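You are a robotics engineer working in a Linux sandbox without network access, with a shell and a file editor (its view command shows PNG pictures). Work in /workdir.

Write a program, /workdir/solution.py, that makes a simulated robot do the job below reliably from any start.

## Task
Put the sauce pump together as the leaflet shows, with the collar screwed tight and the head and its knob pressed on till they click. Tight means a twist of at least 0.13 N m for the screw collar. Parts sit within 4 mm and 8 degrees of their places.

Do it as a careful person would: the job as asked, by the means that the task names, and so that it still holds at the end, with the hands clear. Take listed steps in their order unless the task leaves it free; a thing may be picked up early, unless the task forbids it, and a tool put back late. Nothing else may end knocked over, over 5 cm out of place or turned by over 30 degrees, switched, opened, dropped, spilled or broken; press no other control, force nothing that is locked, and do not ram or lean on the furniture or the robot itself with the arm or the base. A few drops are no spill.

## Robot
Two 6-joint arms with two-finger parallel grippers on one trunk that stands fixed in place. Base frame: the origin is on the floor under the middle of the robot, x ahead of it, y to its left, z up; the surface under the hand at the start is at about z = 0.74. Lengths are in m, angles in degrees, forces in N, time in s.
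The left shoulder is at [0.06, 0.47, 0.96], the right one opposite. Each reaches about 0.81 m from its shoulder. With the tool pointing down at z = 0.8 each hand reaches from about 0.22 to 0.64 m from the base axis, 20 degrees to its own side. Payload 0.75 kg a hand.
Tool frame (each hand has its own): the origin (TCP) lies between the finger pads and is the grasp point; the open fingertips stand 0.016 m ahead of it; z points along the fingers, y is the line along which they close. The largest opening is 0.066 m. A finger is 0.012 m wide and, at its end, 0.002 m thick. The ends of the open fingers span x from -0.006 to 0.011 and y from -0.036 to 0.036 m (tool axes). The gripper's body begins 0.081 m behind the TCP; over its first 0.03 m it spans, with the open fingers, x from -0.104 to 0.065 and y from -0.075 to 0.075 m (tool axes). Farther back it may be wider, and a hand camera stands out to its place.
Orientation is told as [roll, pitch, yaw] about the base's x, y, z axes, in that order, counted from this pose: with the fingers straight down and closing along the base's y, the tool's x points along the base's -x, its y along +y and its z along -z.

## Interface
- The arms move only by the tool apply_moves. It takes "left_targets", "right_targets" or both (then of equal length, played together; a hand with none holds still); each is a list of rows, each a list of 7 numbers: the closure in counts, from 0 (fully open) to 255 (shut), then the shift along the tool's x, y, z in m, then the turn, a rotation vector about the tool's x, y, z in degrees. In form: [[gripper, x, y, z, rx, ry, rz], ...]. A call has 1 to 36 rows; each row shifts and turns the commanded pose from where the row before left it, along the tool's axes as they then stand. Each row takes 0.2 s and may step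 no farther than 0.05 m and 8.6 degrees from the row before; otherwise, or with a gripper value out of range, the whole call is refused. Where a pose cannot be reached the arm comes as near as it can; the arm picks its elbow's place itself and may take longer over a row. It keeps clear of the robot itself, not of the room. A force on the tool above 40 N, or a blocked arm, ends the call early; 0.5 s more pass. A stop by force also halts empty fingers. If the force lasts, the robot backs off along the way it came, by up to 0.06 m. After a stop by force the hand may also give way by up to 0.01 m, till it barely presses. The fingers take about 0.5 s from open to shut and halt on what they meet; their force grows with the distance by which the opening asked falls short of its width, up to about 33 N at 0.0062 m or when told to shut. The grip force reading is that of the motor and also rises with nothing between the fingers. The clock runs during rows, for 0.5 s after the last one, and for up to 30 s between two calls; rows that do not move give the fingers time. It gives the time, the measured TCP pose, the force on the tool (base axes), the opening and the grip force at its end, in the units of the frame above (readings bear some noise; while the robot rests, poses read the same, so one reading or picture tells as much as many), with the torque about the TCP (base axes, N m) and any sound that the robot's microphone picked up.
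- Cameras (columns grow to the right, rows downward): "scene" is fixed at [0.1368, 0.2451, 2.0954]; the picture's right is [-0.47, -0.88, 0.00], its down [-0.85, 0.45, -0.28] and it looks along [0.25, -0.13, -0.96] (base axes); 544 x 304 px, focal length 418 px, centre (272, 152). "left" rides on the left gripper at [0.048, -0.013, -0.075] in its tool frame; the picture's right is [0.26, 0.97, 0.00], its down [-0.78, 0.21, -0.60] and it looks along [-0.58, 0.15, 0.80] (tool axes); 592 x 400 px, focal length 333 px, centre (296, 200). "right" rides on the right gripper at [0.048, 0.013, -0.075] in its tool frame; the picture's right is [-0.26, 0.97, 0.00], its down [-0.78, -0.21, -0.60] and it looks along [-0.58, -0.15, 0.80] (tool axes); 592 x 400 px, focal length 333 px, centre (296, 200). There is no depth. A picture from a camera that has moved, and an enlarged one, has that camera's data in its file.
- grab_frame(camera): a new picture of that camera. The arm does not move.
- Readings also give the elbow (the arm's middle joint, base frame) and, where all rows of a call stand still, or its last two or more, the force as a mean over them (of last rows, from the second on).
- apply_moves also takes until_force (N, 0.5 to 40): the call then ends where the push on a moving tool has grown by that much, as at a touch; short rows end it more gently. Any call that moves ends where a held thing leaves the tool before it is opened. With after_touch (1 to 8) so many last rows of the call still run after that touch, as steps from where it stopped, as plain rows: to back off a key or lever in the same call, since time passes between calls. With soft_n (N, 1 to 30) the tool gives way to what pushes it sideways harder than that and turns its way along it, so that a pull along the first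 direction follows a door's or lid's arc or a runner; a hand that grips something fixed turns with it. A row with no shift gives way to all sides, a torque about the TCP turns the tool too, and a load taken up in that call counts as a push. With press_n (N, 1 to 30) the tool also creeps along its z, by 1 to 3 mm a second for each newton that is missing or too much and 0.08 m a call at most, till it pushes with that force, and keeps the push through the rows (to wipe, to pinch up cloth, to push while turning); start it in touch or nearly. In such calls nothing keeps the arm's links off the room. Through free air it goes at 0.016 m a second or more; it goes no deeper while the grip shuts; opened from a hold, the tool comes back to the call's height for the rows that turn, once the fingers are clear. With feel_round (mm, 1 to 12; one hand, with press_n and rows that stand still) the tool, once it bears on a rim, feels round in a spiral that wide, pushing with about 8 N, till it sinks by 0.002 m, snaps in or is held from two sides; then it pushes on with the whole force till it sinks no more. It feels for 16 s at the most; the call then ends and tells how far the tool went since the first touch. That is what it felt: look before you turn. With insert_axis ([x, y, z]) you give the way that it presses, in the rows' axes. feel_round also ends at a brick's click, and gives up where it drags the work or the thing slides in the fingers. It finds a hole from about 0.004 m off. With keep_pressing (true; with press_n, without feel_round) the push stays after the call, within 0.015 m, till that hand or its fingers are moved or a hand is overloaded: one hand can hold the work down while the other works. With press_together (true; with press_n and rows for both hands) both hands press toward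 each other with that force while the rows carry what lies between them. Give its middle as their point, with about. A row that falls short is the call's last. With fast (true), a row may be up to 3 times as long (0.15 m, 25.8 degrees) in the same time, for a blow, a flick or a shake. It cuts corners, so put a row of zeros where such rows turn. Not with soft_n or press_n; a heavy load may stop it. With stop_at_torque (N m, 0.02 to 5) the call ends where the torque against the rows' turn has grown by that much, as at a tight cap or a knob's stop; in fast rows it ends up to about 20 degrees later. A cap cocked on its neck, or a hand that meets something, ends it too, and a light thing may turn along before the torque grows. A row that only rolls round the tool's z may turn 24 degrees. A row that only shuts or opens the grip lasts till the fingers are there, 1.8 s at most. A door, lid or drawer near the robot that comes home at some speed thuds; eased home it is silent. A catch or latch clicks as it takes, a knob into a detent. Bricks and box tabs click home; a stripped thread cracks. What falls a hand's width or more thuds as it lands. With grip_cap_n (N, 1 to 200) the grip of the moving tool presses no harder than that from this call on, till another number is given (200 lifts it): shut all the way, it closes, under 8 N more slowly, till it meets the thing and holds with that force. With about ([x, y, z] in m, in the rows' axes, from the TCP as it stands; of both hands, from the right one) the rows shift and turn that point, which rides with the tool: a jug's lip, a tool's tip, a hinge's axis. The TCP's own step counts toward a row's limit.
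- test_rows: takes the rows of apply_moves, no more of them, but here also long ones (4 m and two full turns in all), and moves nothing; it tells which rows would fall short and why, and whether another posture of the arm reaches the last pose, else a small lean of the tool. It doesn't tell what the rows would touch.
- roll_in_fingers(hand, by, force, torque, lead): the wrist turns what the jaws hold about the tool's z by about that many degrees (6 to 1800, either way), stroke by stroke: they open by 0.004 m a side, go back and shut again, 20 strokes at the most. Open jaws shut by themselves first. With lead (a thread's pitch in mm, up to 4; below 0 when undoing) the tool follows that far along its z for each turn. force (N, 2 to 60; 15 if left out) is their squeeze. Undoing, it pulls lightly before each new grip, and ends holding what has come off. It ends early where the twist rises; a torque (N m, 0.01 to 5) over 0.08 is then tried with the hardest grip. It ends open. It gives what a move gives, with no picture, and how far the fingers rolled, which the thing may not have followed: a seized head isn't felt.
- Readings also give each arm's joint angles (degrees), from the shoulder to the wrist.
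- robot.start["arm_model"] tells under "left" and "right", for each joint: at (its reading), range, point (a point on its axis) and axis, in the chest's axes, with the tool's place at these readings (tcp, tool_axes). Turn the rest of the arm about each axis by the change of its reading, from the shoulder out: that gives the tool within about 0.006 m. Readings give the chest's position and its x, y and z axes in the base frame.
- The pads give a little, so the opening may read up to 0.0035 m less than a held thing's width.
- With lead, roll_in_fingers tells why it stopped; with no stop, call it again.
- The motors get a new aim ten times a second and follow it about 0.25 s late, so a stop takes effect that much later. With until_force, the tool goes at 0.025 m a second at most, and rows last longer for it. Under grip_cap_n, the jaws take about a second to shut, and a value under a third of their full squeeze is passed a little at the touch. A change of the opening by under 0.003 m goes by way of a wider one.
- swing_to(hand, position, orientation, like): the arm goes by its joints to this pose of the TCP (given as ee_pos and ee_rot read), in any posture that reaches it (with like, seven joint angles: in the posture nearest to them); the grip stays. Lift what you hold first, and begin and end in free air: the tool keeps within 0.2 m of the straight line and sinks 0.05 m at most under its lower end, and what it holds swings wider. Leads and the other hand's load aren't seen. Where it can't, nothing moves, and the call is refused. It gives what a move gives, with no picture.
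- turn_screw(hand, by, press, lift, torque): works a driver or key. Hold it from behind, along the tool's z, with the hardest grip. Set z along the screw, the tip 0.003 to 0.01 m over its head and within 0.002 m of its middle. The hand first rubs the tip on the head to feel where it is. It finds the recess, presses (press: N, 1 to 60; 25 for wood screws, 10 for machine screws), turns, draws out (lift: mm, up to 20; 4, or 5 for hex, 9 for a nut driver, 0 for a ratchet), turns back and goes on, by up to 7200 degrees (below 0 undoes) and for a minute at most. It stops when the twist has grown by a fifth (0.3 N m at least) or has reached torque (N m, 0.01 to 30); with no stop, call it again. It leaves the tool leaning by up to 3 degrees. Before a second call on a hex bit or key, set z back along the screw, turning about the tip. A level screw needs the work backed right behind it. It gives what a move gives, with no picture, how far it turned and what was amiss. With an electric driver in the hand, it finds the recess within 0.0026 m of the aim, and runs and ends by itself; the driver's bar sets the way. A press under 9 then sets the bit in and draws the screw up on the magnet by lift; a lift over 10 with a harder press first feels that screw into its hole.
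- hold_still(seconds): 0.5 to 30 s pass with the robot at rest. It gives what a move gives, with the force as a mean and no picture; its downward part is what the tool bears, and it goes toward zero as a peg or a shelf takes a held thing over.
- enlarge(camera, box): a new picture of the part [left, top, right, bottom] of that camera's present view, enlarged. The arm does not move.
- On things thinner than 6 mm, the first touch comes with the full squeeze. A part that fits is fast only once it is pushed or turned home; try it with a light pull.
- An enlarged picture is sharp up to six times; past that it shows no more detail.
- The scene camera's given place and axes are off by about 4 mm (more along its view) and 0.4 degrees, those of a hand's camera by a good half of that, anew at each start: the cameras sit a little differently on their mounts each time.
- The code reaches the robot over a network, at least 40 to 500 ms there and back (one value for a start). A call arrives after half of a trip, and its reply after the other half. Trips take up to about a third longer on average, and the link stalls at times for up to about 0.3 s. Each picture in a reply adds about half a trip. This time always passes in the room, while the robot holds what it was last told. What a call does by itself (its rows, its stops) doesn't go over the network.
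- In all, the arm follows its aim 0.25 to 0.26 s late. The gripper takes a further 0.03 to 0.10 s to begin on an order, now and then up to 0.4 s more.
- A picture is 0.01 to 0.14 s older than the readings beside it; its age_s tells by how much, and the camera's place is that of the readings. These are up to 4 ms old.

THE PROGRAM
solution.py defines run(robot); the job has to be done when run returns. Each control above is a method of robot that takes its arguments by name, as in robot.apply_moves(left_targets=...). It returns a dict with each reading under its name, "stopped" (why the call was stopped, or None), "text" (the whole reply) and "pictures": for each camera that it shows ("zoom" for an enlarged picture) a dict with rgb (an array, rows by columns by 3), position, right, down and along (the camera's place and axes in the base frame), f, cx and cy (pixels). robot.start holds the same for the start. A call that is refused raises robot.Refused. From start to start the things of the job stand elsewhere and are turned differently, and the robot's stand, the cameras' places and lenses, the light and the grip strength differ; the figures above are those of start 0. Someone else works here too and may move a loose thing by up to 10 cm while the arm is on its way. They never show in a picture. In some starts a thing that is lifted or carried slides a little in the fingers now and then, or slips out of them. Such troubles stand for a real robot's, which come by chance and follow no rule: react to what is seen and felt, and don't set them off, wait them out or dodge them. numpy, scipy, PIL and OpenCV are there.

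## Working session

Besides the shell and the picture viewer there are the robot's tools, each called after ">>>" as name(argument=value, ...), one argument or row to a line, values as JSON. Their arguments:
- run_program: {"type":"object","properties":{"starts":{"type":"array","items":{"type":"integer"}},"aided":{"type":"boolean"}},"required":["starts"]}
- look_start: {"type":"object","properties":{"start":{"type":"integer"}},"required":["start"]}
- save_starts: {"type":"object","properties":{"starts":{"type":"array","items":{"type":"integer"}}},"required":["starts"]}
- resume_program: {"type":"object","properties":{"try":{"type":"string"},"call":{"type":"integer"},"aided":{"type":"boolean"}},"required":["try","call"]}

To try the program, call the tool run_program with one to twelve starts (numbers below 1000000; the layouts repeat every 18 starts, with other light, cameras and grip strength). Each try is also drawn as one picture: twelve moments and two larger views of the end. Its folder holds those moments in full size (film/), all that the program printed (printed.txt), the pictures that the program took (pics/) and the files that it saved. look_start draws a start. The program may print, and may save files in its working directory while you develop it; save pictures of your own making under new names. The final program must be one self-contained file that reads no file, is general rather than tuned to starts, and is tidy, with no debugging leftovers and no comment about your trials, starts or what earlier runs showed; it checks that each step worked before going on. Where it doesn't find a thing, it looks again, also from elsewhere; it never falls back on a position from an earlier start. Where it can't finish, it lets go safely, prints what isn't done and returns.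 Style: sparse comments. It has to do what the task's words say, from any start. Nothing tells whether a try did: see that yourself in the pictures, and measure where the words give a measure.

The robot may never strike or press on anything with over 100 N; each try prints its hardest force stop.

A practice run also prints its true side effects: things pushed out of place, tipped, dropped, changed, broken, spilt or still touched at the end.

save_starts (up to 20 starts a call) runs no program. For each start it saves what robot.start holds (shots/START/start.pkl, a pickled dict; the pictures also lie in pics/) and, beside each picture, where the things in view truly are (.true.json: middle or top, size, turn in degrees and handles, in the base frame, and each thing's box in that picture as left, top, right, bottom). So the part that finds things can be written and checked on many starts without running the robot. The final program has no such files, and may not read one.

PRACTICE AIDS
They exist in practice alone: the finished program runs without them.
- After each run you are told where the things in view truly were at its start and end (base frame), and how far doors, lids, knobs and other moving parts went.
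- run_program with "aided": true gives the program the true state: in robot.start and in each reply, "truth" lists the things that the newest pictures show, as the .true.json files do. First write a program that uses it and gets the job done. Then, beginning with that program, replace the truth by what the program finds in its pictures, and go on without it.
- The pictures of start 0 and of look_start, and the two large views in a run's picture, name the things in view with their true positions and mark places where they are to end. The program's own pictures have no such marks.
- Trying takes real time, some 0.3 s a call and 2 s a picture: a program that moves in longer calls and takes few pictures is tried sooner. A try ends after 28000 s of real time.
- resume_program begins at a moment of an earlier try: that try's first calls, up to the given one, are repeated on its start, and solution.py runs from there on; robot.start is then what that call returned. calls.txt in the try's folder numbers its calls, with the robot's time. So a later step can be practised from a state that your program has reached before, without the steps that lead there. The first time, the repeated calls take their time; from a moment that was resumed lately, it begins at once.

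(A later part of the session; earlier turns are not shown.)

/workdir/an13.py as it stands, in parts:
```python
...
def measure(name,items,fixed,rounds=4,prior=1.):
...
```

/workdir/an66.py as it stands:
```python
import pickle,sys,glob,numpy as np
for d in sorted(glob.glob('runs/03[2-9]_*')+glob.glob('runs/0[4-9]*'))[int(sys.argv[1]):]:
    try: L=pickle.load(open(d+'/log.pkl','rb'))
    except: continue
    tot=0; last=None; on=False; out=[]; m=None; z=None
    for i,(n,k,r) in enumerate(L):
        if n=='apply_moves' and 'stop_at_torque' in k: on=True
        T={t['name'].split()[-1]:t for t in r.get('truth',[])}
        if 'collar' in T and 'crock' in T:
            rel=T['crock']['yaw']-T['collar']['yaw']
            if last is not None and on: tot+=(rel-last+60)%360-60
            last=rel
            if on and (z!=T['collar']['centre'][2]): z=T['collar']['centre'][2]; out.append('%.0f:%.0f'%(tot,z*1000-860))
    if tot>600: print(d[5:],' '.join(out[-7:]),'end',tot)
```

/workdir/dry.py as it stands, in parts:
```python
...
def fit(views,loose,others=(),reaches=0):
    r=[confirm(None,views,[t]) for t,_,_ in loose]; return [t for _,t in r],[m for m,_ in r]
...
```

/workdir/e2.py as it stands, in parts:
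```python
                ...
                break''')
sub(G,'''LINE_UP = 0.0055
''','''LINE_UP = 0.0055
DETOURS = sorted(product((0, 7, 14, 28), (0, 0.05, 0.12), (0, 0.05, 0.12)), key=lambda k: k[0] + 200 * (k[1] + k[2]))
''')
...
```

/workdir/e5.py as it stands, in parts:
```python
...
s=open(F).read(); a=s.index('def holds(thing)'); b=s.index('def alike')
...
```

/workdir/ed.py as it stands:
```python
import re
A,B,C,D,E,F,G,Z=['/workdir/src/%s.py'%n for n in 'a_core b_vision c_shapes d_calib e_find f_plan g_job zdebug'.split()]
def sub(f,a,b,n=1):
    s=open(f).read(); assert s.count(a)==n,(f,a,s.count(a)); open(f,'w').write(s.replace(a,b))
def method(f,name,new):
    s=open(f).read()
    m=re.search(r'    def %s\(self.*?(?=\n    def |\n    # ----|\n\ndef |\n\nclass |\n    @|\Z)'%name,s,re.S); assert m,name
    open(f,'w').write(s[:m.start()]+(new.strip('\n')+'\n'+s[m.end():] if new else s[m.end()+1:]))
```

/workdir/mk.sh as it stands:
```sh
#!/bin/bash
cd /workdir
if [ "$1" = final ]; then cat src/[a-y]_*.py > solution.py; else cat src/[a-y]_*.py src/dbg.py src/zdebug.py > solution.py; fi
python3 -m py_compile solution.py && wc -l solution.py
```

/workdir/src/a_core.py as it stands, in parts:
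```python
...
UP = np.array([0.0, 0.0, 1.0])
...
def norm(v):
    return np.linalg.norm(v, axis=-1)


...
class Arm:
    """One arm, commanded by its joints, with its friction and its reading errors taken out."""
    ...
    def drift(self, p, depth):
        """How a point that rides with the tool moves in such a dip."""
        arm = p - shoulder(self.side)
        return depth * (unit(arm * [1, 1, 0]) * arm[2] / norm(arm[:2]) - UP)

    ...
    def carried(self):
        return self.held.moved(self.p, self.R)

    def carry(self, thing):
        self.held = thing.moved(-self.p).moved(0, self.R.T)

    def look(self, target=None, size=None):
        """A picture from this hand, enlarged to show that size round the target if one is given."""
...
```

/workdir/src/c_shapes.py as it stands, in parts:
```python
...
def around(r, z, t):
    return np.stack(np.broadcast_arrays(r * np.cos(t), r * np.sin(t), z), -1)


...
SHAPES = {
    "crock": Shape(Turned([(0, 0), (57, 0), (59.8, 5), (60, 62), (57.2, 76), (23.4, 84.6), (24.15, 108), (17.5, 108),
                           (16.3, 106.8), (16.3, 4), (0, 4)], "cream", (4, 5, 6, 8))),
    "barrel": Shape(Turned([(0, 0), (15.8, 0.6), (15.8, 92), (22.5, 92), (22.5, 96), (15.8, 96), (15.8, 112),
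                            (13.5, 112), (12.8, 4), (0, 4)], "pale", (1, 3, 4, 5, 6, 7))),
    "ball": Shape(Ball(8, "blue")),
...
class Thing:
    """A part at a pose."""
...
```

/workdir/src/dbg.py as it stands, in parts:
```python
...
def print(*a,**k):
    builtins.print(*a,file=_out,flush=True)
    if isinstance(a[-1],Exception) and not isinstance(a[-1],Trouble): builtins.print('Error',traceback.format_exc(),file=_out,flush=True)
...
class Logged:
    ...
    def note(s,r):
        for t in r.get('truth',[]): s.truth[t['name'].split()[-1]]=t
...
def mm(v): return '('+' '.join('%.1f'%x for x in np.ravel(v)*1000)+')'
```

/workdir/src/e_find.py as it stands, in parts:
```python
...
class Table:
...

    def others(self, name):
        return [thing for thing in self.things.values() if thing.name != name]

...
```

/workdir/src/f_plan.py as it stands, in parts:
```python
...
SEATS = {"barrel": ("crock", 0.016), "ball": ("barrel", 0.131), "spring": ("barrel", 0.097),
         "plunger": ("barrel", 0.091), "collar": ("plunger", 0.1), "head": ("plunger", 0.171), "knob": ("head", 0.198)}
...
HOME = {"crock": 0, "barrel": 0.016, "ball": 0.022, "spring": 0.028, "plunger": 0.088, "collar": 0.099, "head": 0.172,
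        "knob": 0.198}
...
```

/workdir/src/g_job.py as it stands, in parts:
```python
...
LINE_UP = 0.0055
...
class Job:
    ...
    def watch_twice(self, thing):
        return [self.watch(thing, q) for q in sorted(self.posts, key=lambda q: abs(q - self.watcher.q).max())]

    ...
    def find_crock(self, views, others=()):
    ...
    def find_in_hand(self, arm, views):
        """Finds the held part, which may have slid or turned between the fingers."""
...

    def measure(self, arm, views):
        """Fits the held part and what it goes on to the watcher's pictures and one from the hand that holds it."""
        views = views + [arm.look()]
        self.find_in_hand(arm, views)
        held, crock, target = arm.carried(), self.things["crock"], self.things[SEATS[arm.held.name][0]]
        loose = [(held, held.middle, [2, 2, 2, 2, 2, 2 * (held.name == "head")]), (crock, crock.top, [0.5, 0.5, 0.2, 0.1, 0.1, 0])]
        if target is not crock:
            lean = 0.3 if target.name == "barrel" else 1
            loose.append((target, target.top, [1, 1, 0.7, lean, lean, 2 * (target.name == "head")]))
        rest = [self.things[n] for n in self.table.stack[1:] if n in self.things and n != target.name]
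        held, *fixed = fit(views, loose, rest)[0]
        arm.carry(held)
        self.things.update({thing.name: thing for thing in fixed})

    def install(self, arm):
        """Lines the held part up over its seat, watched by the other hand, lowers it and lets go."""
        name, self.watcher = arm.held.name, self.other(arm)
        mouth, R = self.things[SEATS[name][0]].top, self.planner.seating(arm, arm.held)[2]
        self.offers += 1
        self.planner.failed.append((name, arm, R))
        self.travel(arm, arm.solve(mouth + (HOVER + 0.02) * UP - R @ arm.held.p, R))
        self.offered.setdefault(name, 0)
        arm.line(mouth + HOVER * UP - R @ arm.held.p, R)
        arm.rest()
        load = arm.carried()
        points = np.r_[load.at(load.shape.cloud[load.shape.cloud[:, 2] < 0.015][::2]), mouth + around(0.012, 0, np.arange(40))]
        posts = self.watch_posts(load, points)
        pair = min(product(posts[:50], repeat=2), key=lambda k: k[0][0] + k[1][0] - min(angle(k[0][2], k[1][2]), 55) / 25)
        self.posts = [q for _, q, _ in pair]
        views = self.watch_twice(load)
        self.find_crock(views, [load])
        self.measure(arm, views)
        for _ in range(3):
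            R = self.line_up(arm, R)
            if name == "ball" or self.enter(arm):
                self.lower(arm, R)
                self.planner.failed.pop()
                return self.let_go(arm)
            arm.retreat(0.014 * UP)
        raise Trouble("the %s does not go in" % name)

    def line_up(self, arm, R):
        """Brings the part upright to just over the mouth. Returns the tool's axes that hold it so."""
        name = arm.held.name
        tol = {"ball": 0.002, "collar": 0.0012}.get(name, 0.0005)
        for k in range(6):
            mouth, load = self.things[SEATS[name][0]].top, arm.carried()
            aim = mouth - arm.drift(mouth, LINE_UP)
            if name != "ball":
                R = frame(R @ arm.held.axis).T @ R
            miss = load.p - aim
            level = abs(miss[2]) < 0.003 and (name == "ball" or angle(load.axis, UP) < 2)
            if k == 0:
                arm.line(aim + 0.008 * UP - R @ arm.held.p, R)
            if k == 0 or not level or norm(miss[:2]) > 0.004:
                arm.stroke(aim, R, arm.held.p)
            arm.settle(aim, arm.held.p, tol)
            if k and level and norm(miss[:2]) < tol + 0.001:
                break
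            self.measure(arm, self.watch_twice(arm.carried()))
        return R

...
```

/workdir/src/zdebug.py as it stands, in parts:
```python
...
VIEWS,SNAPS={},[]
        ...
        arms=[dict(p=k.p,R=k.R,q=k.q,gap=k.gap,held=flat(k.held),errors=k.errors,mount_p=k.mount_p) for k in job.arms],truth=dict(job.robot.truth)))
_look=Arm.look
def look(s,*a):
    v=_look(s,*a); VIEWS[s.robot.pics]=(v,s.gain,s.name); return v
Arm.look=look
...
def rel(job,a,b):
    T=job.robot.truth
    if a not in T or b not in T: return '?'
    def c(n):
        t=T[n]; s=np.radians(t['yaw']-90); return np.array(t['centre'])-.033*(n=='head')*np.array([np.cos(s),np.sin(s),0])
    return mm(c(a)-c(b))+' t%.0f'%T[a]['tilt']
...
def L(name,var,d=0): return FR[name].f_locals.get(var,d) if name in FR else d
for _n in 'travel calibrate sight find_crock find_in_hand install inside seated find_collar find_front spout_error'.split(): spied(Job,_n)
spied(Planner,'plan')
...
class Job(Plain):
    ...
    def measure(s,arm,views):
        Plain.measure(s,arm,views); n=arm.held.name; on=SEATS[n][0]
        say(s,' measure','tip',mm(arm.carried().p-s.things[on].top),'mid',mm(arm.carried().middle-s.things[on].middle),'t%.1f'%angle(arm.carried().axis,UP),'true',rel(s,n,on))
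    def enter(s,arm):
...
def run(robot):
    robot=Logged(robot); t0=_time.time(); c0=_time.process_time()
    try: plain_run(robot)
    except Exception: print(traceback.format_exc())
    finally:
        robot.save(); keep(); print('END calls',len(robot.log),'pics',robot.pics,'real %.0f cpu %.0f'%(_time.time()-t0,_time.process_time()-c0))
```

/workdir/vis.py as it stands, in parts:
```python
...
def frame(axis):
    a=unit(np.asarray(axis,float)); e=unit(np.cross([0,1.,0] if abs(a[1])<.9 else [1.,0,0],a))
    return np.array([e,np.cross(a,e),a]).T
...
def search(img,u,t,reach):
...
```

```bash
cd /workdir && tail -3 runs/055_start440/printed.txt | cut -c1-200; tail -2 runs/055_start440/dbg.txt | cut -c1-200; tail -qn1 runs/055_start438/dbg.txt runs/055_start449/dbg.txt| cut -c1-150; echo; sed -n '/ front /,$p' runs/055_start444/dbg.txt | grep -v "in hand" | cut -c1-150 | head -90
```

```text
[284 p77]  stroke 0.76 high 2.7 m 0.07 [0.506, 0.008] -92.0 57.0
[319 p92]  stroke 0.74 high 1.7 m 0.10[-0.5] 0.07[-0.5] 0.09[0.0] 0.12[-0.5] 0.04[-0.5] 0.06[0.5] 0.08[0.5] 0.04[0.0] 0.06[0.5] 0.08[0.0] 0.05[0.0] 0.07[0.0] 0.07[0.5] [0.506, 0.008] -92.0 -31.0
[352 p103]  grasp head tilt 32 cost 2.3 gap 29.0 [ 67.  46.  74. -47.  34.  59.]
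[380 p98]  measure tip (-0.9 -3.6 19.0) mid (-1.0 -3.6 87.0) t0.8 true (-1.3 -3.4 88.0) t1

[443 p119]  front 177.0 [146. 208.] -91.0 -145.0 err(2.4 9.6 0.4) tilt 0/0
[446 p120]  sight head right 1 0.86 err(-0.3 12.6 0.2) tilt 0/0 yaw -107/-106
[448 p121]  sight head right 2 0.68 err(-1.7 14.2 0.6) tilt 0/0 yaw -107/-106
[456 p121]  grasp head tilt 10 cost 5.5 gap 28.8 [ 38.  37.  82. -14.  67. 134.]
[467 p122]  set down head [0.418  0.0011 0.75  ] lean 0
[470 p123]  sight head left 1 0.74 err(1.8 10.4 0.1) tilt 0/0 yaw 90/91
[472 p124]  sight head left 2 0.67 err(1.2 10.8 0.3) tilt 0/0 yaw 90/91
[479 p124]  grasp head tilt 19 cost 1.0 gap 29.0 [ 51.  50.  59.  12.  57. -44.]
[480 p124]   LACK 9
[487 p127]  measure tip (-1.5 -3.6 21.4) mid (-1.5 -1.8 89.4) t0.5 true (-1.0 0.8 88.0) t0
[493 p130]  measure tip (0.3 0.5 5.6) mid (0.2 1.1 73.6) t0.3 true (1.0 3.8 72.0) t0
[499 p130]  enter False (0.2 -0.7 5.8) (0.7 -1.9 1.3) 
[515 p133]  measure tip (-0.5 -1.2 6.1) mid (-0.8 -0.5 74.1) t0.5 true (-0.0 2.8 73.0) t0
[521 p133]  enter False (-0.3 -0.5 5.3) (1.1 -3.4 0.9) 
[529 p136]  measure tip (0.3 -0.6 8.4) mid (0.1 0.3 76.4) t0.4 true (1.0 3.8 75.0) t0
[532 p136]  enter False (0.3 -0.6 8.4) (1.4 -3.1 1.0) 
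trouble: the head does not go in
[545 p145] survey cro(2.8 12.0 0.6) kno(2.6 9.3 0.1) bar(3.1 14.4 0.6) plu(4.2 16.1 -1.4) col(3.9 14.2 0.8)
[553 p148]  measure tip (-1.9 -3.3 22.2) mid (-2.7 -6.2 90.1) t0.3 true (-0.0 3.3 87.0) t1
[564 p151]  measure tip (-1.8 -4.3 4.0) mid (-2.4 -6.7 71.9) t0.2 true (1.0 6.3 69.0) t1
[574 p154]  measure tip (-0.3 -0.3 3.7) mid (-0.5 -2.1 71.7) t0.5 true (2.0 10.8 69.0) t1
[577 p154]  enter False (-0.3 -0.3 3.7) (2.1 -3.1 3.0) 
[592 p157]  measure tip (-0.9 -0.7 3.7) mid (-0.8 -2.3 71.7) t0.8 true (2.0 10.8 70.0) t1
[598 p157]  enter False (-0.0 -0.2 4.2) (1.8 -2.2 2.6) 
[605 p160]  measure tip (-0.6 -0.6 6.8) mid (-0.9 -2.6 74.8) t0.1 true (2.0 10.8 71.0) t1
[614 p160]  enter False (0.0 0.3 4.9) (1.8 -1.2 3.2) 
trouble: the head does not go in
[627 p169] survey cro(2.5 11.9 0.6) kno(1.6 9.3 0.1) bar(1.8 15.4 0.6) plu(5.5 24.7 -3.0) col(3.7 15.2 0.8)
[628 p169]   LACK 14
[638 p170]  set down head [0.418  0.0011 0.75  ] lean 0
[640 p171]  sight head left 1 0.75 err(1.1 11.1 0.1) tilt 0/0 yaw 94/94
[642 p172]  sight head left 2 0.70 err(1.0 11.1 0.2) tilt 0/0 yaw 94/94
trouble: the head has left the fingers
[659 p181] survey cro(2.5 11.9 0.6) kno(1.6 9.3 0.1) bar(1.8 15.4 0.6) plu(5.5 24.7 -3.0) col(3.7 15.2 0.8) hea(1.4 9.1 0.3)
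[661 p182]  sight head left 1 0.76 err(1.9 10.3 0.3) tilt 0/0 yaw 100/101
[663 p183]  sight head left 2 0.77 err(1.5 10.8 0.4) tilt 0/0 yaw 100/101
[669 p183]  grasp head tilt 20 cost 4.5 gap 29.2 [55. 46. 67. -1. 47. -1.]
[670 p183]   LACK 10
[677 p186]  measure tip (-4.0 -1.3 22.7) mid (-4.6 -3.8 90.7) t0.5 true (-1.0 12.3 86.0) t0
[684 p189]  measure tip (-1.1 -0.2 5.1) mid (-1.9 -3.2 73.0) t0.2 true (2.0 12.3 68.0) t0
[693 p189]  enter False (-0.4 -0.3 4.6) (0.0 -0.9 4.7) 
[700 p192]  measure tip (-0.5 -0.4 5.6) mid (-1.0 -3.0 73.6) t0.6 true (2.0 12.3 69.0) t1
[711 p192]  enter False (-1.2 -0.8 4.6) (-0.0 -1.2 4.2) 
[726 p195]  measure tip (-1.7 -0.9 4.5) mid (-2.2 -3.6 72.4) t0.3 true (1.0 12.3 69.0) t1
[738 p198]  measure tip (-0.8 -0.5 5.1) mid (-1.6 -3.1 73.0) t0.4 true (1.0 12.3 69.0) t1
[747 p198]  enter False (0.1 -0.6 5.9) (1.3 -1.1 3.6) 
trouble: the head does not go in
[760 p207] survey cro(2.7 12.1 0.7) kno(1.6 9.3 0.1) bar(2.5 16.4 0.6) plu(6.1 27.6 -3.6) col(4.3 16.2 0.8)
[768 p210]  measure tip (-3.1 -1.5 19.0) mid (-3.5 -3.8 86.9) t1.0 true (-0.0 11.8 82.0) t1
[782 p213]  measure tip (-1.1 -0.9 5.2) mid (-1.6 -2.1 73.2) t0.1 true (2.0 13.8 68.0) t0
[792 p213]  enter False (-0.4 -0.5 5.2) (0.4 -1.5 5.0) 
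[807 p216]  measure tip (-0.7 -1.1 5.0) mid (-0.7 -1.7 73.0) t1.5 true (2.0 12.8 68.0) t2
[815 p216]  enter False (-0.3 -0.6 5.0) (1.0 -1.4 4.7) 
[823 p219]  measure tip (-0.2 0.3 5.6) mid (-0.6 -0.5 73.6) t0.8 true (3.0 14.6 68.0) t1
[831 p219]  enter False (0.0 -0.8 5.4) (3.0 -1.4 4.2) 
trouble: the head does not go in
[844 p228] survey cro(3.0 12.2 0.6) kno(1.6 9.3 0.1) bar(2.9 16.8 0.6) plu(6.8 25.8 -4.6) col(4.7 16.6 0.8)
[846 p228]   LACK 11
[856 p229]  set down head [0.418  0.0011 0.75  ] lean 0
[858 p230]  sight head left 1 0.78 err(1.8 11.6 0.1) tilt 0/0 yaw 124/124
[860 p231]  sight head left 2 0.80 err(1.6 11.1 0.0) tilt 0/0 yaw 124/124
[865 p231]  grasp head tilt 20 cost 6.0 gap 29.1 [ 57.  47.  66. -11.  49.  30.]
[866 p231]   LACK 9
[873 p234]  measure tip (-3.6 0.8 8.5) mid (-3.4 -0.0 76.5) t0.7 true (-0.0 14.3 72.0) t1
[880 p237]  measure tip (0.1 -0.3 5.3) mid (-0.3 -1.2 73.3) t0.3 true (3.0 13.8 68.0) t1
[883 p237]  enter False (0.1 -0.3 5.3) (1.7 -1.2 4.5) 
[894 p240]  measure tip (-0.8 -1.0 5.1) mid (-0.5 -1.3 73.0) t2.4 true (3.0 12.8 69.0) t3
[901 p243]  measure tip (-0.5 0.8 5.1) mid (-0.9 -0.6 73.1) t0.5 true (3.0 14.8 68.0) t1
[912 p243]  enter False (-0.3 -0.9 4.9) (1.1 -1.9 4.5) 
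[920 p246]  measure tip (-0.8 -0.5 4.9) mid (-0.5 -1.5 72.8) t2.6 true (2.0 14.4 69.0) t3
[928 p249]  measure tip (-0.3 -1.2 5.7) mid (-0.6 -1.9 73.7) t0.3 true (3.0 13.4 68.0) t1
[936 p249]  enter False (-0.2 -0.7 5.7) (2.8 -1.7 4.0) 
trouble: the head does not go in
[949 p258] survey cro(3.1 11.9 0.6) kno(1.6 9.3 0.1) bar(3.1 17.0 0.6) plu(7.0 26.6 -4.6) col(5.0 16.8 0.8)
[957 p261]  measure tip (-3.6 -3.0 25.6) mid (-1.1 -2.4 93.3) t9.2 true (2.9 12.3 93.0) t10
[971 p264]  measure tip (-1.3 -1.1 6.2) mid (-1.2 -1.0 74.2) t0.6 true (0.9 13.3 69.0) t1
[983 p267]  measure tip (-0.6 -0.4 5.1) mid (-0.2 -0.5 73.1) t0.8 true (1.9 13.3 69.0) t1
[992 p267]  enter False (-0.1 -0.2 6.0) (2.0 -1.3 4.5) 
[999 p270]  measure tip (-0.8 -0.7 6.1) mid (-0.1 -0.4 74.0) t2.0 true (2.9 13.3 69.0) t3
[1005 p273]  measure tip (0.1 -1.3 6.0) mid (0.1 -1.0 74.0) t0.5 true (2.9 12.9 68.0) t1
[1014 p273]  enter False (0.5 -0.4 5.9) (3.9 -1.3 5.1) 
[1021 p276]  measure tip (-1.1 -0.9 6.1) mid (0.2 -0.3 74.0) t4.5 true (3.9 13.9 71.0) t6
[1029 p279]  measure tip (-0.8 0.4 6.0) mid (-0.4 0.3 74.0) t0.7 true (1.9 14.9 69.0) t1
[1034 p279]  enter False (-0.1 -0.5 6.0) (2.5 -0.8 5.7) 
trouble: the head does not go in
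[1048 p288] survey cro(3.0 13.1 0.5) kno(1.6 9.3 0.1) bar(3.4 17.2 0.6) plu(7.0 26.3 -5.3) col(5.2 18.0 0.8)
[1057 p289]  set down head [0.418  0.2211 0.75  ] lean 0
[1059 p290]  sight head left 1 0.80 err(4.1 11.5 0.2) tilt 0/0 yaw 61/62
trouble: the head is not where it was
not done: fit the head, fit the knob, turn the spout to the front
```

```bash
cd /workdir && sed -n '/ front /,$p' runs/055_start447/dbg.txt | cut -c1-150 | head -48
```

```text
[386 p103]  front 175.69 [144. 207.] -94.0 36.0 err(-11.2 10.5 -0.7) tilt 0/0
[389 p104]  sight head right 1 0.82 err(-14.7 9.9 0.4) tilt 3/4 yaw -14/-14
[391 p105]  sight head right 2 0.76 err(-13.3 10.1 -1.4) tilt 4/4 yaw -15/-14
[406 p105]  grasp head tilt 45 cost 4.4 gap 29.2 [  26.   43.   83.   23.   90. -152.]
[415 p108]   in hand [0.56 0.28] (0.2 -0.2 -0.6) 1.7
[415 p108]  measure tip (6.3 3.1 32.1) mid (5.9 2.6 100.1) t2.1 true (5.9 3.3 100.0) t2
[427 p111]   in hand [0.54 0.44] (0.1 0.1 -0.0) 0.2
[427 p111]  measure tip (0.9 1.4 8.1) mid (1.3 1.1 76.0) t2.1 true (2.0 0.7 76.0) t2
[438 p114]   in hand [0.54 0.55] (-0.5 0.1 -0.3) 0.4
[438 p114]  measure tip (1.8 0.7 7.1) mid (1.6 0.4 75.1) t0.5 true (2.0 0.7 74.0) t1
[448 p117]   in hand [0.54 0.54] (-0.4 0.2 -0.5) 0.3
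[448 p117]  measure tip (1.3 -0.2 7.0) mid (1.4 -0.4 75.0) t1.3 true (2.0 -0.3 73.0) t2
[456 p117]  enter False (-0.1 0.1 3.8) (1.8 1.0 -2.8) 
[464 p120]   in hand [0.55 0.33] (0.4 -0.0 0.4) 0.1
[464 p120]  measure tip (0.1 -0.1 4.7) mid (0.3 0.2 72.7) t0.5 true (-0.1 0.3 64.0) t1
[467 p120]  enter False (0.1 -0.1 4.7) (1.9 0.7 -2.8) 
[483 p123]   in hand [0.55 0.25] (-0.3 0.4 -0.0) 0.1
[483 p123]  measure tip (2.4 0.5 5.0) mid (2.3 0.5 73.0) t0.3 true (2.9 0.3 71.0) t1
[491 p126]   in hand [0.55 0.33] (0.6 0.1 0.3) 0.1
[491 p126]  measure tip (1.0 0.1 4.5) mid (1.0 -0.1 72.5) t0.6 true (1.0 -0.3 72.0) t1
[499 p126]  enter False (0.6 -0.3 5.1) (2.3 1.1 -2.9) 
trouble: the head does not go in
[512 p135] survey cro(-11.3 10.8 -0.6) kno(-13.7 8.8 0.1) bar(-12.4 10.9 -0.7) plu(-11.9 9.8 -2.4) col(-11.4 9.5 -0.4)
[520 p138]   in hand [0.57 0.28] (0.3 0.4 -0.6) 0.4
[520 p138]  measure tip (3.2 -0.5 18.4) mid (3.1 -1.0 86.4) t0.4 true (2.9 -0.1 86.0) t1
[533 p141]   in hand [0.56 0.26] (-0.2 0.2 0.5) 0.1
[533 p141]  measure tip (1.1 -0.2 7.4) mid (1.1 -0.2 75.4) t0.6 true (0.9 -0.1 74.0) t1
[542 p141]  enter True (1.4 -0.2 7.0) (1.9 -0.3 -3.3) 
   [546] {'heard': 'snap'}
[546 p141]  lowered head (-1.3 0.3 1.3) [3.4, 1.4, 13.5] snap sep 65
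[552 p142] CHECK head True 0.64 high 0.2 true (-0.1 0.3 136.0) t1 crock 0.91 err(-11.8 10.2 -0.7) tilt 0/0
[555 p143]  sight knob right 1 0.86 err(-12.0 11.2 -1.4) tilt 0/0
[557 p144]  sight knob right 2 0.86 err(-12.5 8.3 -1.7) tilt 0/0
[562 p144]  grasp knob tilt 37 cost 2.2 gap 38.8 [ 33.  33.  99. -44.  60. 124.]
[570 p147]   in hand [0.78 0.78] (-0.7 -0.8 -2.3) 1.3
[570 p147]  measure tip (2.5 -3.6 21.0) mid (2.6 -3.9 49.1) t1.0 true (3.1 -4.3 48.0) t1
[582 p150]   in hand [0.76 0.76] (0.1 -0.4 0.9) 1.0
[582 p150]  measure tip (1.4 -0.1 5.0) mid (1.4 -0.5 33.2) t0.8 true (1.1 -1.3 33.0) t0
[589 p150]  enter True (0.3 -0.6 4.3) (0.5 -0.8 -6.1) 
   [590] {'heard': 'snap'}
[590 p150]  lowered knob (1.3 -0.9 0.4) [6.8, 8.0, 4.3] snap sep 77
[596 p151] CHECK knob True 0.87 high -1.6 true (0.0 0.0 154.0) t0 crock 0.89 err(-12.2 9.8 -0.7) tilt 0/0
[601 p153]  spout -8.1 0.59 err(-10.5 8.7 -1.4) tilt 0/0 yaw -176/-176
[615 p155]  spout -0.9 0.59 err(-9.4 9.2 -1.4) tilt 0/0 yaw 177/177
END calls 616 pics 155 real 3883 cpu 295
```

```bash
cd /workdir && python3 - <<'E'
import glob,re,numpy as np
D={}
for f in glob.glob('runs/04[0-9]*/dbg.txt')+glob.glob('runs/05*/dbg.txt')+glob.glob('runs/03[4-8]*/dbg.txt'):
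    for l in open(f):
        m=re.search(r'CHECK (\w+) True.*?true \(([-\d. ]+)\) t(\d+)',l)
        if m: D.setdefault(m[1],[]).append([*map(float,m[2].split()),int(m[3])])
for n,v in D.items():
    v=np.array(v); print(n,len(v),'xy rms',v[:,:2].std(0).round(2),'max',abs(v[:,:2]).max(0),'z',np.unique(v[:,2].round(),return_counts=True),'tilt',np.unique(v[:,3],return_counts=True) if n!='ball' else '')
E
grep -E "CHECK|survey" runs/055_start444/dbg.txt | head -8 | cut -c1-170; ls runs/055_start444/pics 2>/dev/null | head -3; ls -d runs/*/pics | tail -5
```

```text
barrel 44 xy rms [0.59 0.57] max [1. 1.] z (array([18.]), array([44])) tilt (array([0.]), array([44]))
ball 44 xy rms [0.59 0.55] max [1. 1.] z (array([-24.]), array([44])) tilt 
spring 44 xy rms [0.87 0.88] max [2. 2.] z (array([4.]), array([44])) tilt (array([0.]), array([44]))
plunger 43 xy rms [0.83 0.89] max [2. 2.] z (array([84.]), array([43])) tilt (array([0.]), array([43]))
collar 42 xy rms [0.15 0.22] max [1. 1.] z (array([67.]), array([42])) tilt (array([0.]), array([42]))
head 37 xy rms [0.53 0.78] max [1.6 2. ] z (array([134., 135., 136., 137.]), array([ 1,  2, 26,  8])) tilt (array([0., 1., 2., 3.]), array([ 5, 25,  6,  1]))
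knob 36 xy rms [0.61 0.54] max [1. 1.] z (array([154., 155.]), array([29,  7])) tilt (array([0., 1.]), array([15, 21]))
[12 p9] survey cro(2.9 12.6 0.6) kno(4.3 12.4 0.0) bal(2.5 14.6 -0.3) col(1.7 9.9 -0.3) bar(1.9 15.7 -0.0) plu(5.0 13.6 0.4) hea(-1.9 9.1 0.3) spr(-0.5 10.4 0.4)
[131 p39] CHECK barrel True 0.75 high 0.2 true (0.0 0.0 18.0) t0 crock 0.61 err(2.9 13.1 0.6) tilt 0/0
[166 p51] CHECK ball True 0.75 true (0.0 0.0 -24.0) t120
[201 p60] CHECK spring True 1.28 true (-1.0 0.0 4.0) t0
[237 p69] CHECK plunger True 0.64 high -0.0 true (-1.0 1.0 84.0) t0 crock 0.62 err(2.6 12.5 0.5) tilt 0/0
[331 p90] CHECK collar True 0.76 high -0.4 true (0.0 0.0 67.0) t0 crock 0.72 err(3.2 12.4 0.4) tilt 0/0
[545 p145] survey cro(2.8 12.0 0.6) kno(2.6 9.3 0.1) bar(3.1 14.4 0.6) plu(4.2 16.1 -1.4) col(3.9 14.2 0.8)
[627 p169] survey cro(2.5 11.9 0.6) kno(1.6 9.3 0.1) bar(1.8 15.4 0.6) plu(5.5 24.7 -3.0) col(3.7 15.2 0.8)
runs/002_start0/pics
runs/039_start102/pics
```

```bash
cd /workdir && cp -r src src_bak055 && python3 - <<'E'
from ed import *
method(G,'measure','''    def measure(self, arm, views):
        """Fits the held part and the pump to the watcher's pictures and one from the hand that holds it."""
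        self.table.straighten()
        self.find_crock(views, [arm.carried()])
        views = views + [arm.look()]
        self.find_in_hand(arm, views)
        held = arm.carried()
        names = [name for name in self.table.stack if name in ("crock", "collar", SEATS[held.name][0])]
        loose = [(held, held.middle, [2, 2, 2, 2, 2, 2 * (held.name == "head")])]
        loose += [(self.things[name], self.things[name].top, [0.5, 0.5, 0.3, 0.1, 0.1, 2 * (name == "head")]) for name in names]
        rest = [self.things[name] for name in self.table.stack if name in self.things and name not in names]
        held, crock, *built = fit(views, loose, rest)[0]
        arm.carry(held)
        self.table.note(crock)
        self.things.update({thing.name: thing for thing in built if norm(thing.top - self.things[thing.name].top) < PLAY})
''')
sub(G,'''        views = self.watch_twice(load)
        self.find_crock(views, [load])
        self.measure(arm, views)
        for _ in range(3):
            R = self.line_up(arm, R)
''','''        self.measure(arm, self.watch_twice(load))
        for k in range(5):
            R = self.line_up(arm, R, around(0.0016 * (k > 1), 0, 2.1 * k + self.offers))
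''')
sub(G,'''    def line_up(self, arm, R):
        """Brings the part upright to just over the mouth. Returns the tool's axes that hold it so."""''','''    def line_up(self, arm, R, aside):
        """Brings the part upright to just over the mouth, or that far aside. Returns the tool's axes that hold it so."""''')
sub(G,"aim = mouth - arm.drift(mouth, LINE_UP)","aim = mouth + aside - arm.drift(mouth, LINE_UP)")
sub(G,"LINE_UP = 0.0055\n","LINE_UP = 0.0055\nPLAY = 0.002\n")
sub(E,'''    def others(self, name):''','''    def straighten(self):
        """Takes what is built on the crock to be upright on its axis, each part at its own height."""
        foot = self.things["crock"].p
        for name in set(self.stack) & set(self.things):
            thing = self.things[name]
            height = thing.p[2] - foot[2] if name == "collar" else HOME[name]
            self.things[name] = Thing(name, foot + height * UP, frame(thing.axis).T @ thing.R)

    def others(self, name):''')
sub(Z,"VIEWS[s.robot.pics]=(v,s.gain,s.name); return v","VIEWS[s.robot.pics]=(v,s.gain,s.name); slim(s.robot.pics-12); return v")
sub(Z,"_look=Arm.look","""import types
def slim(n):
    for i,(v,g,a) in list(VIEWS.items()):
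        if i<n and isinstance(v,View): VIEWS[i]=(types.SimpleNamespace(p=v.p,R=v.R,f=v.f,centre=v.centre,doubt=v.doubt,hands=v.hands),g,a)
_look=Arm.look""")
sub(Z,"'true',rel(s,n,on))","'true',rel(s,n,on),'off',mm(s.things[on].top-s.things['crock'].p-(HOME[on]+SHAPES[on].height)*UP),'raw',[mm(t.top-L('measure','crock').p-(HOME[on]+SHAPES[on].height)*UP) for t in L('measure','built') if t.name==on],rel(s,on,'crock'))")
sub(Z,"'travel calibrate sight","'measure travel calibrate sight")
sub(Z,"'real %.0f cpu %.0f'%(_time.time()-t0,_time.process_time()-c0))","'real %.0f cpu %.0f'%(_time.time()-t0,_time.process_time()-c0),'MB',__import__('resource').getrusage(0).ru_maxrss//1024)")
E
./mk.sh; export OMP_NUM_THREADS=1; mkdir -p /tmp/dry; python3 dry.py 7, 0 0
```

```text
2240 solution.py
7 ok 278 11s  {'the right arm does not reach': 1}
```

```bash
cd /workdir && grep -B2 -A3 "not reach" /tmp/dry/7.txt; nproc
```

```text
SHOVED collar [ 0.425 -0.155  0.771]
 grasp collar right 52
trouble: the right arm does not reach
   at fit_part:756 > install:334 > line_up:354 > line:253 > follow:244 > lead:236
 set down collar [ 0.498 -0.016  0.771] 0
 grasp collar left 37
2
```

>>> run_program(
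  starts=[444,447,438,440],
  aided=true,
)

```text
start 444: the program ran to its end; ended at 1224 s after 670 calls; force stops 0; side effects: none; picture: runs/056_start444/film.png
truly, at the start (base frame, m): pump barrel middle [0.343, 0.118, 0.796], turned -9.0 degrees; pump spring middle [0.345, -0.011, 0.77], turned -125.0 degrees; pump plunger middle [0.535, 0.35, 0.8], turned -90.0 degrees; screw collar middle [0.564, -0.062, 0.771], turned -96.0 degrees; pump head middle [0.442, -0.246, 0.768], turned -16.0 degrees; push knob middle [0.611, 0.084, 0.76], turned 149.0 degrees; sauce crock middle [0.505, 0.11, 0.804], turned -90.0 degrees; green prep board middle [0.535, 0.11, 0.749], turned -90.0 degrees; brown drumette middle [0.47, -0.338, 0.758], turned -176.0 degrees; yellow drumette middle [0.47, -0.399, 0.759], turned -2.0 degrees; oblong dish middle [0.47, -0.4, 0.746], turned -180.0 degrees
truly, at the end (base frame, m): pump plunger middle [0.497, 0.101, 0.888], turned -113.0 degrees; screw collar middle [0.497, 0.101, 0.862], turned -108.0 degrees; pump head middle [0.464, 0.102, 0.94], turned -91.0 degrees; push knob middle [0.497, 0.101, 0.958], turned 125.0 degrees

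start 447: the program ran to its end; ended at 865 s after 443 calls; force stops 0; side effects: none; picture: runs/056_start447/film.png
truly, at the start (base frame, m): pump barrel middle [0.337, 0.149, 0.796], turned -31.0 degrees; valve ball middle [0.443, 0.146, 0.758], turned 30.0 degrees; pump spring middle [0.49, 0.162, 0.78], turned -105.0 degrees; pump plunger middle [0.535, 0.25, 0.8], turned -90.0 degrees; screw collar middle [0.565, -0.262, 0.771], turned 83.0 degrees; pump head middle [0.391, -0.24, 0.761], turned 76.0 degrees; push knob middle [0.479, -0.333, 0.76], turned -124.0 degrees; sauce crock middle [0.505, 0.01, 0.804], turned -90.0 degrees; brown drumette middle [0.47, -0.438, 0.758], turned -176.0 degrees; green prep board middle [0.535, 0.01, 0.749], turned -90.0 degrees; yellow drumette middle [0.47, -0.499, 0.759], turned -2.0 degrees
truly, at the end (base frame, m): pump plunger middle [0.5, 0.007, 0.888], turned -149.0 degrees; screw collar middle [0.5, 0.007, 0.862], turned 25.0 degrees; pump head middle [0.467, 0.006, 0.94], turned -87.0 degrees; push knob middle [0.5, 0.007, 0.958], turned -21.0 degrees; yellow drumette middle [0.47, -0.499, 0.759], turned -2.0 degrees; brown drumette middle [0.47, -0.438, 0.758], turned -176.0 degrees; oblong dish middle [0.47, -0.5, 0.746], turned 180.0 degrees; red drumette middle [0.47, -0.562, 0.758], turned 176.0 degrees; dip tub middle [0.51, -0.7, 0.756], turned -90.0 degrees

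start 438: the program ran to its end; ended at 360 s after 197 calls; force stops 0; side effects: none; picture: runs/056_start438/film.png
truly, at the start (base frame, m): pump barrel middle [0.469, 0.342, 0.806], turned -139.0 degrees; valve ball middle [0.48, 0.156, 0.758], turned 95.0 degrees; pump spring middle [0.361, 0.052, 0.77], turned -143.0 degrees; pump plunger middle [0.535, 0.25, 0.8], turned -90.0 degrees; screw collar middle [0.479, -0.313, 0.771], turned 22.0 degrees; pump head middle [0.343, -0.059, 0.761], turned -116.0 degrees; push knob middle [0.556, -0.113, 0.76], turned 78.0 degrees; sauce crock middle [0.505, 0.01, 0.804], turned -90.0 degrees; green prep board middle [0.535, 0.01, 0.749], turned -90.0 degrees
truly, at the end (base frame, m): pump barrel middle [0.505, 0.009, 0.822], turned 157.0 degrees; pump spring middle [0.336, 0.098, 0.751], turned 92.0 degrees; pump plunger middle [0.535, 0.25, 0.8], turned -90.0 degrees; screw collar middle [0.479, -0.313, 0.771], turned 22.0 degrees; pump head middle [0.342, -0.059, 0.761], turned -116.0 degrees; push knob middle [0.556, -0.113, 0.76], turned 78.0 degrees; yellow drumette middle [0.47, -0.499, 0.759], turned -2.0 degrees; brown drumette middle [0.47, -0.438, 0.758], turned -176.0 degrees; oblong dish middle [0.47, -0.5, 0.746], turned 180.0 degrees; red drumette middle [0.47, -0.562, 0.758], turned 176.0 degrees; dip tub middle [0.51, -0.7, 0.756], turned -90.0 degrees

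start 440: the program ran to its end; ended at 843 s after 463 calls; force stops 0; side effects: none; picture: runs/056_start440/film.png
truly, at the start (base frame, m): pump barrel middle [0.396, -0.131, 0.806], turned 160.0 degrees; pump spring middle [0.383, -0.055, 0.78], turned -33.0 degrees; pump plunger middle [0.535, 0.25, 0.8], turned -90.0 degrees; screw collar middle [0.344, 0.021, 0.761], turned -169.0 degrees; pump head middle [0.499, -0.317, 0.768], turned 93.0 degrees; push knob middle [0.606, -0.042, 0.76], turned 75.0 degrees; sauce crock middle [0.505, 0.01, 0.804], turned -90.0 degrees; green prep board middle [0.535, 0.01, 0.749], turned -90.0 degrees; brown drumette middle [0.47, -0.438, 0.758], turned -176.0 degrees; yellow drumette middle [0.47, -0.499, 0.759], turned -2.0 degrees; oblong dish middle [0.47, -0.5, 0.746], turned 180.0 degrees
truly, at the end (base frame, m): pump plunger middle [0.504, 0.007, 0.888], turned -89.0 degrees; screw collar middle [0.505, 0.008, 0.862], turned -177.0 degrees; pump head middle [0.471, 0.007, 0.94], turned -90.0 degrees; push knob middle [0.504, 0.007, 0.958], turned 64.0 degrees; yellow drumette middle [0.47, -0.499, 0.759], turned -2.0 degrees; brown drumette middle [0.47, -0.438, 0.758], turned -176.0 degrees; oblong dish middle [0.47, -0.5, 0.746], turned 180.0 degrees; red drumette middle [0.47, -0.562, 0.758], turned 176.0 degrees; dip tub middle [0.51, -0.7, 0.756], turned -90.0 degrees
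```

```bash
cd /workdir; sed -n '/CHECK ball/,$p' runs/056_start438/dbg.txt | cut -c1-220 | head -20; for s in 444 447 440; do echo == $s;  grep -E "trouble|not done|END|front|spout|enter False" runs/056_start$s/dbg.txt | cut -c1-150; done;  sed -n '/ front /,$p' runs/056_start444/dbg.txt | grep -E "measure|enter" | cut -c1-190; python3 an66.py -4
```

```text
[111 p39] CHECK ball True 0.76 true (0.0 -1.0 -24.0) t58
[115 p41]  sight spring right 1 0.74 err(1.0 5.7 -2.3) tilt 1/0
[117 p42]  sight spring right 2 0.66 err(0.2 4.6 -0.7) tilt 1/0
[123 p42]  grasp spring tilt 32 cost 0.5 gap 21.7 [ 63.  39.  78. -21.  39.  51.]
   [124] {'stopped in row 8 (right hand)': 'the held thing left the tool; the commanded pose is now the measured one'}
trouble: the right arm stopped: stopped in row 8 (right hand): the held thing left the tool; the commanded pose is now the measured one
[134 p49] survey cro(0.2 3.5 -0.4) kno(-0.1 1.8 0.0) col(-2.0 2.3 -0.1) plu(2.0 2.5 -0.1) hea(0.3 3.4 0.4)T13/13 bar(0.1 3.8 -0.5) spr(2.1 3.7 -0.2)T82/90
trouble: the spring is not where it was
[145 p58] survey cro(0.2 3.5 -0.4) kno(-0.1 1.8 0.0) col(-2.0 2.3 -0.1) plu(2.0 2.5 -0.1) hea(0.3 3.4 0.4)T13/13 bar(0.1 3.8 -0.5)
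[160 p65] HUNT spring err(392.5 -155.0 1.0) tilt 87/90
trouble: no way to grip the spring
[169 p72] survey cro(0.2 3.5 -0.4) kno(-0.1 1.8 0.0) col(-2.0 2.3 -0.1) plu(2.0 2.5 -0.1) hea(0.3 3.4 0.4)T13/13 bar(0.1 3.8 -0.5) spr(392.5 -155.0 1.0)T87/90
trouble: no way to grip the spring
[176 p79] survey cro(0.2 3.5 -0.4) kno(-0.1 1.8 0.0) col(-2.0 2.3 -0.1) plu(2.0 2.5 -0.1) hea(0.3 3.4 0.4)T13/13 bar(0.1 3.8 -0.5) spr(392.5 -155.0 1.0)T87/90
trouble: no way to grip the spring
[183 p86] survey cro(0.2 3.5 -0.4) kno(-0.1 1.8 0.0) col(-2.0 2.3 -0.1) plu(2.0 2.5 -0.1) hea(0.3 3.4 0.4)T13/13 bar(0.1 3.8 -0.5) spr(392.5 -155.0 1.0)T87/90
trouble: no way to grip the spring
[190 p93] survey cro(0.2 3.5 -0.4) kno(-0.1 1.8 0.0) col(-2.0 2.3 -0.1) plu(2.0 2.5 -0.1) hea(0.3 3.4 0.4)T13/13 bar(0.1 3.8 -0.5) spr(392.5 -155.0 1.0)T87/90
trouble: no way to grip the spring
[197 p100] survey cro(0.2 3.5 -0.4) kno(-0.1 1.8 0.0) col(-2.0 2.3 -0.1) plu(2.0 2.5 -0.1) hea(0.3 3.4 0.4)T13/13 bar(0.1 3.8 -0.5) spr(392.5 -155.0 1.0)T87/90
== 444
trouble: the left arm stopped: stopped in row 7 (left hand): the held thing left the tool; the commanded pose is now the measured one
trouble: the collar has left the fingers
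trouble: the collar is not where it was
[512 p155]  front 177.5 [146. 209.] -92.0 -108.0 err(5.1 11.5 1.3) tilt 0/0
[669 p181]  spout -1.9 0.70 err(5.1 11.4 0.9) tilt 0/0 yaw 179/179
END calls 670 pics 181 real 1681 cpu 157 MB 478
== 447
[340 p104]  front 180.75 [150. 212.] -89.0 25.0 err(-13.1 9.5 -0.5) tilt 0/0
[426 p124]  spout -10.5 0.59 err(-10.9 7.5 -1.2) tilt 0/0 yaw -169/-169
[442 p126]  spout -2.2 0.58 err(-10.7 8.3 -0.8) tilt 0/0 yaw -177/-177
END calls 443 pics 126 real 1254 cpu 82 MB 349
== 440
[360 p108]  front 178.60500000000002 [148. 210.] -91.0 -178.0 err(-2.9 -6.5 -0.3) tilt 0/0
[462 p131]  spout -1.1 0.56 err(-1.4 -6.6 -0.9) tilt 0/1 yaw 180/-180
END calls 463 pics 131 real 1258 cpu 96 MB 352
[566 p163]  measure tip (10.7 -6.9 31.4) mid (10.3 -6.0 99.4) t3.2 true (10.0 -6.6 102.0) t4 off (0.5 -1.0 -0.1) raw ['(0.5 -1.0 -0.2)'] (0.0 0.0 84.0) t0
[582 p166]  measure tip (-0.2 -1.9 10.7) mid (-0.7 -1.7 78.7) t1.6 true (-0.0 -2.4 78.0) t1 off (0.9 -0.7 0.0) raw ['(0.9 -0.7 -0.1)'] (0.0 0.0 84.0) t0
[591 p169]  measure tip (0.7 -0.6 5.9) mid (0.7 -0.5 73.9) t0.2 true (1.0 -1.0 74.0) t1 off (0.6 -0.9 0.1) raw ['(0.6 -0.9 0.0)'] (0.0 0.0 84.0) t0
[600 p169]  enter True (0.6 -1.8 6.4) (0.4 -1.6 -5.0) 
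[637 p175]  measure tip (1.1 -0.9 24.6) mid (1.1 -0.8 52.8) t0.5 true (2.0 -1.0 51.0) t1 off (0.3 0.1 0.2) raw ['(0.3 0.1 0.4)'] (0.0 1.0 137.0) t2
[651 p178]  measure tip (0.3 -1.3 7.8) mid (0.4 -1.3 36.0) t0.6 true (1.0 -2.0 35.0) t0 off (0.1 0.2 0.2) raw ['(0.1 0.2 0.3)'] (0.0 1.0 137.0) t2
[657 p178]  enter True (0.1 -0.6 7.8) (0.8 -1.2 -6.2) 
056_start440 251:8 338:7 427:6 517:5 608:4 654:3 743:2 end 752.0
056_start444 254:8 343:7 432:6 523:5 612:4 657:3 743:2 end 753.0
056_start447 254:8 344:7 435:6 525:5 615:4 669:3 763:2 end 769.0
```

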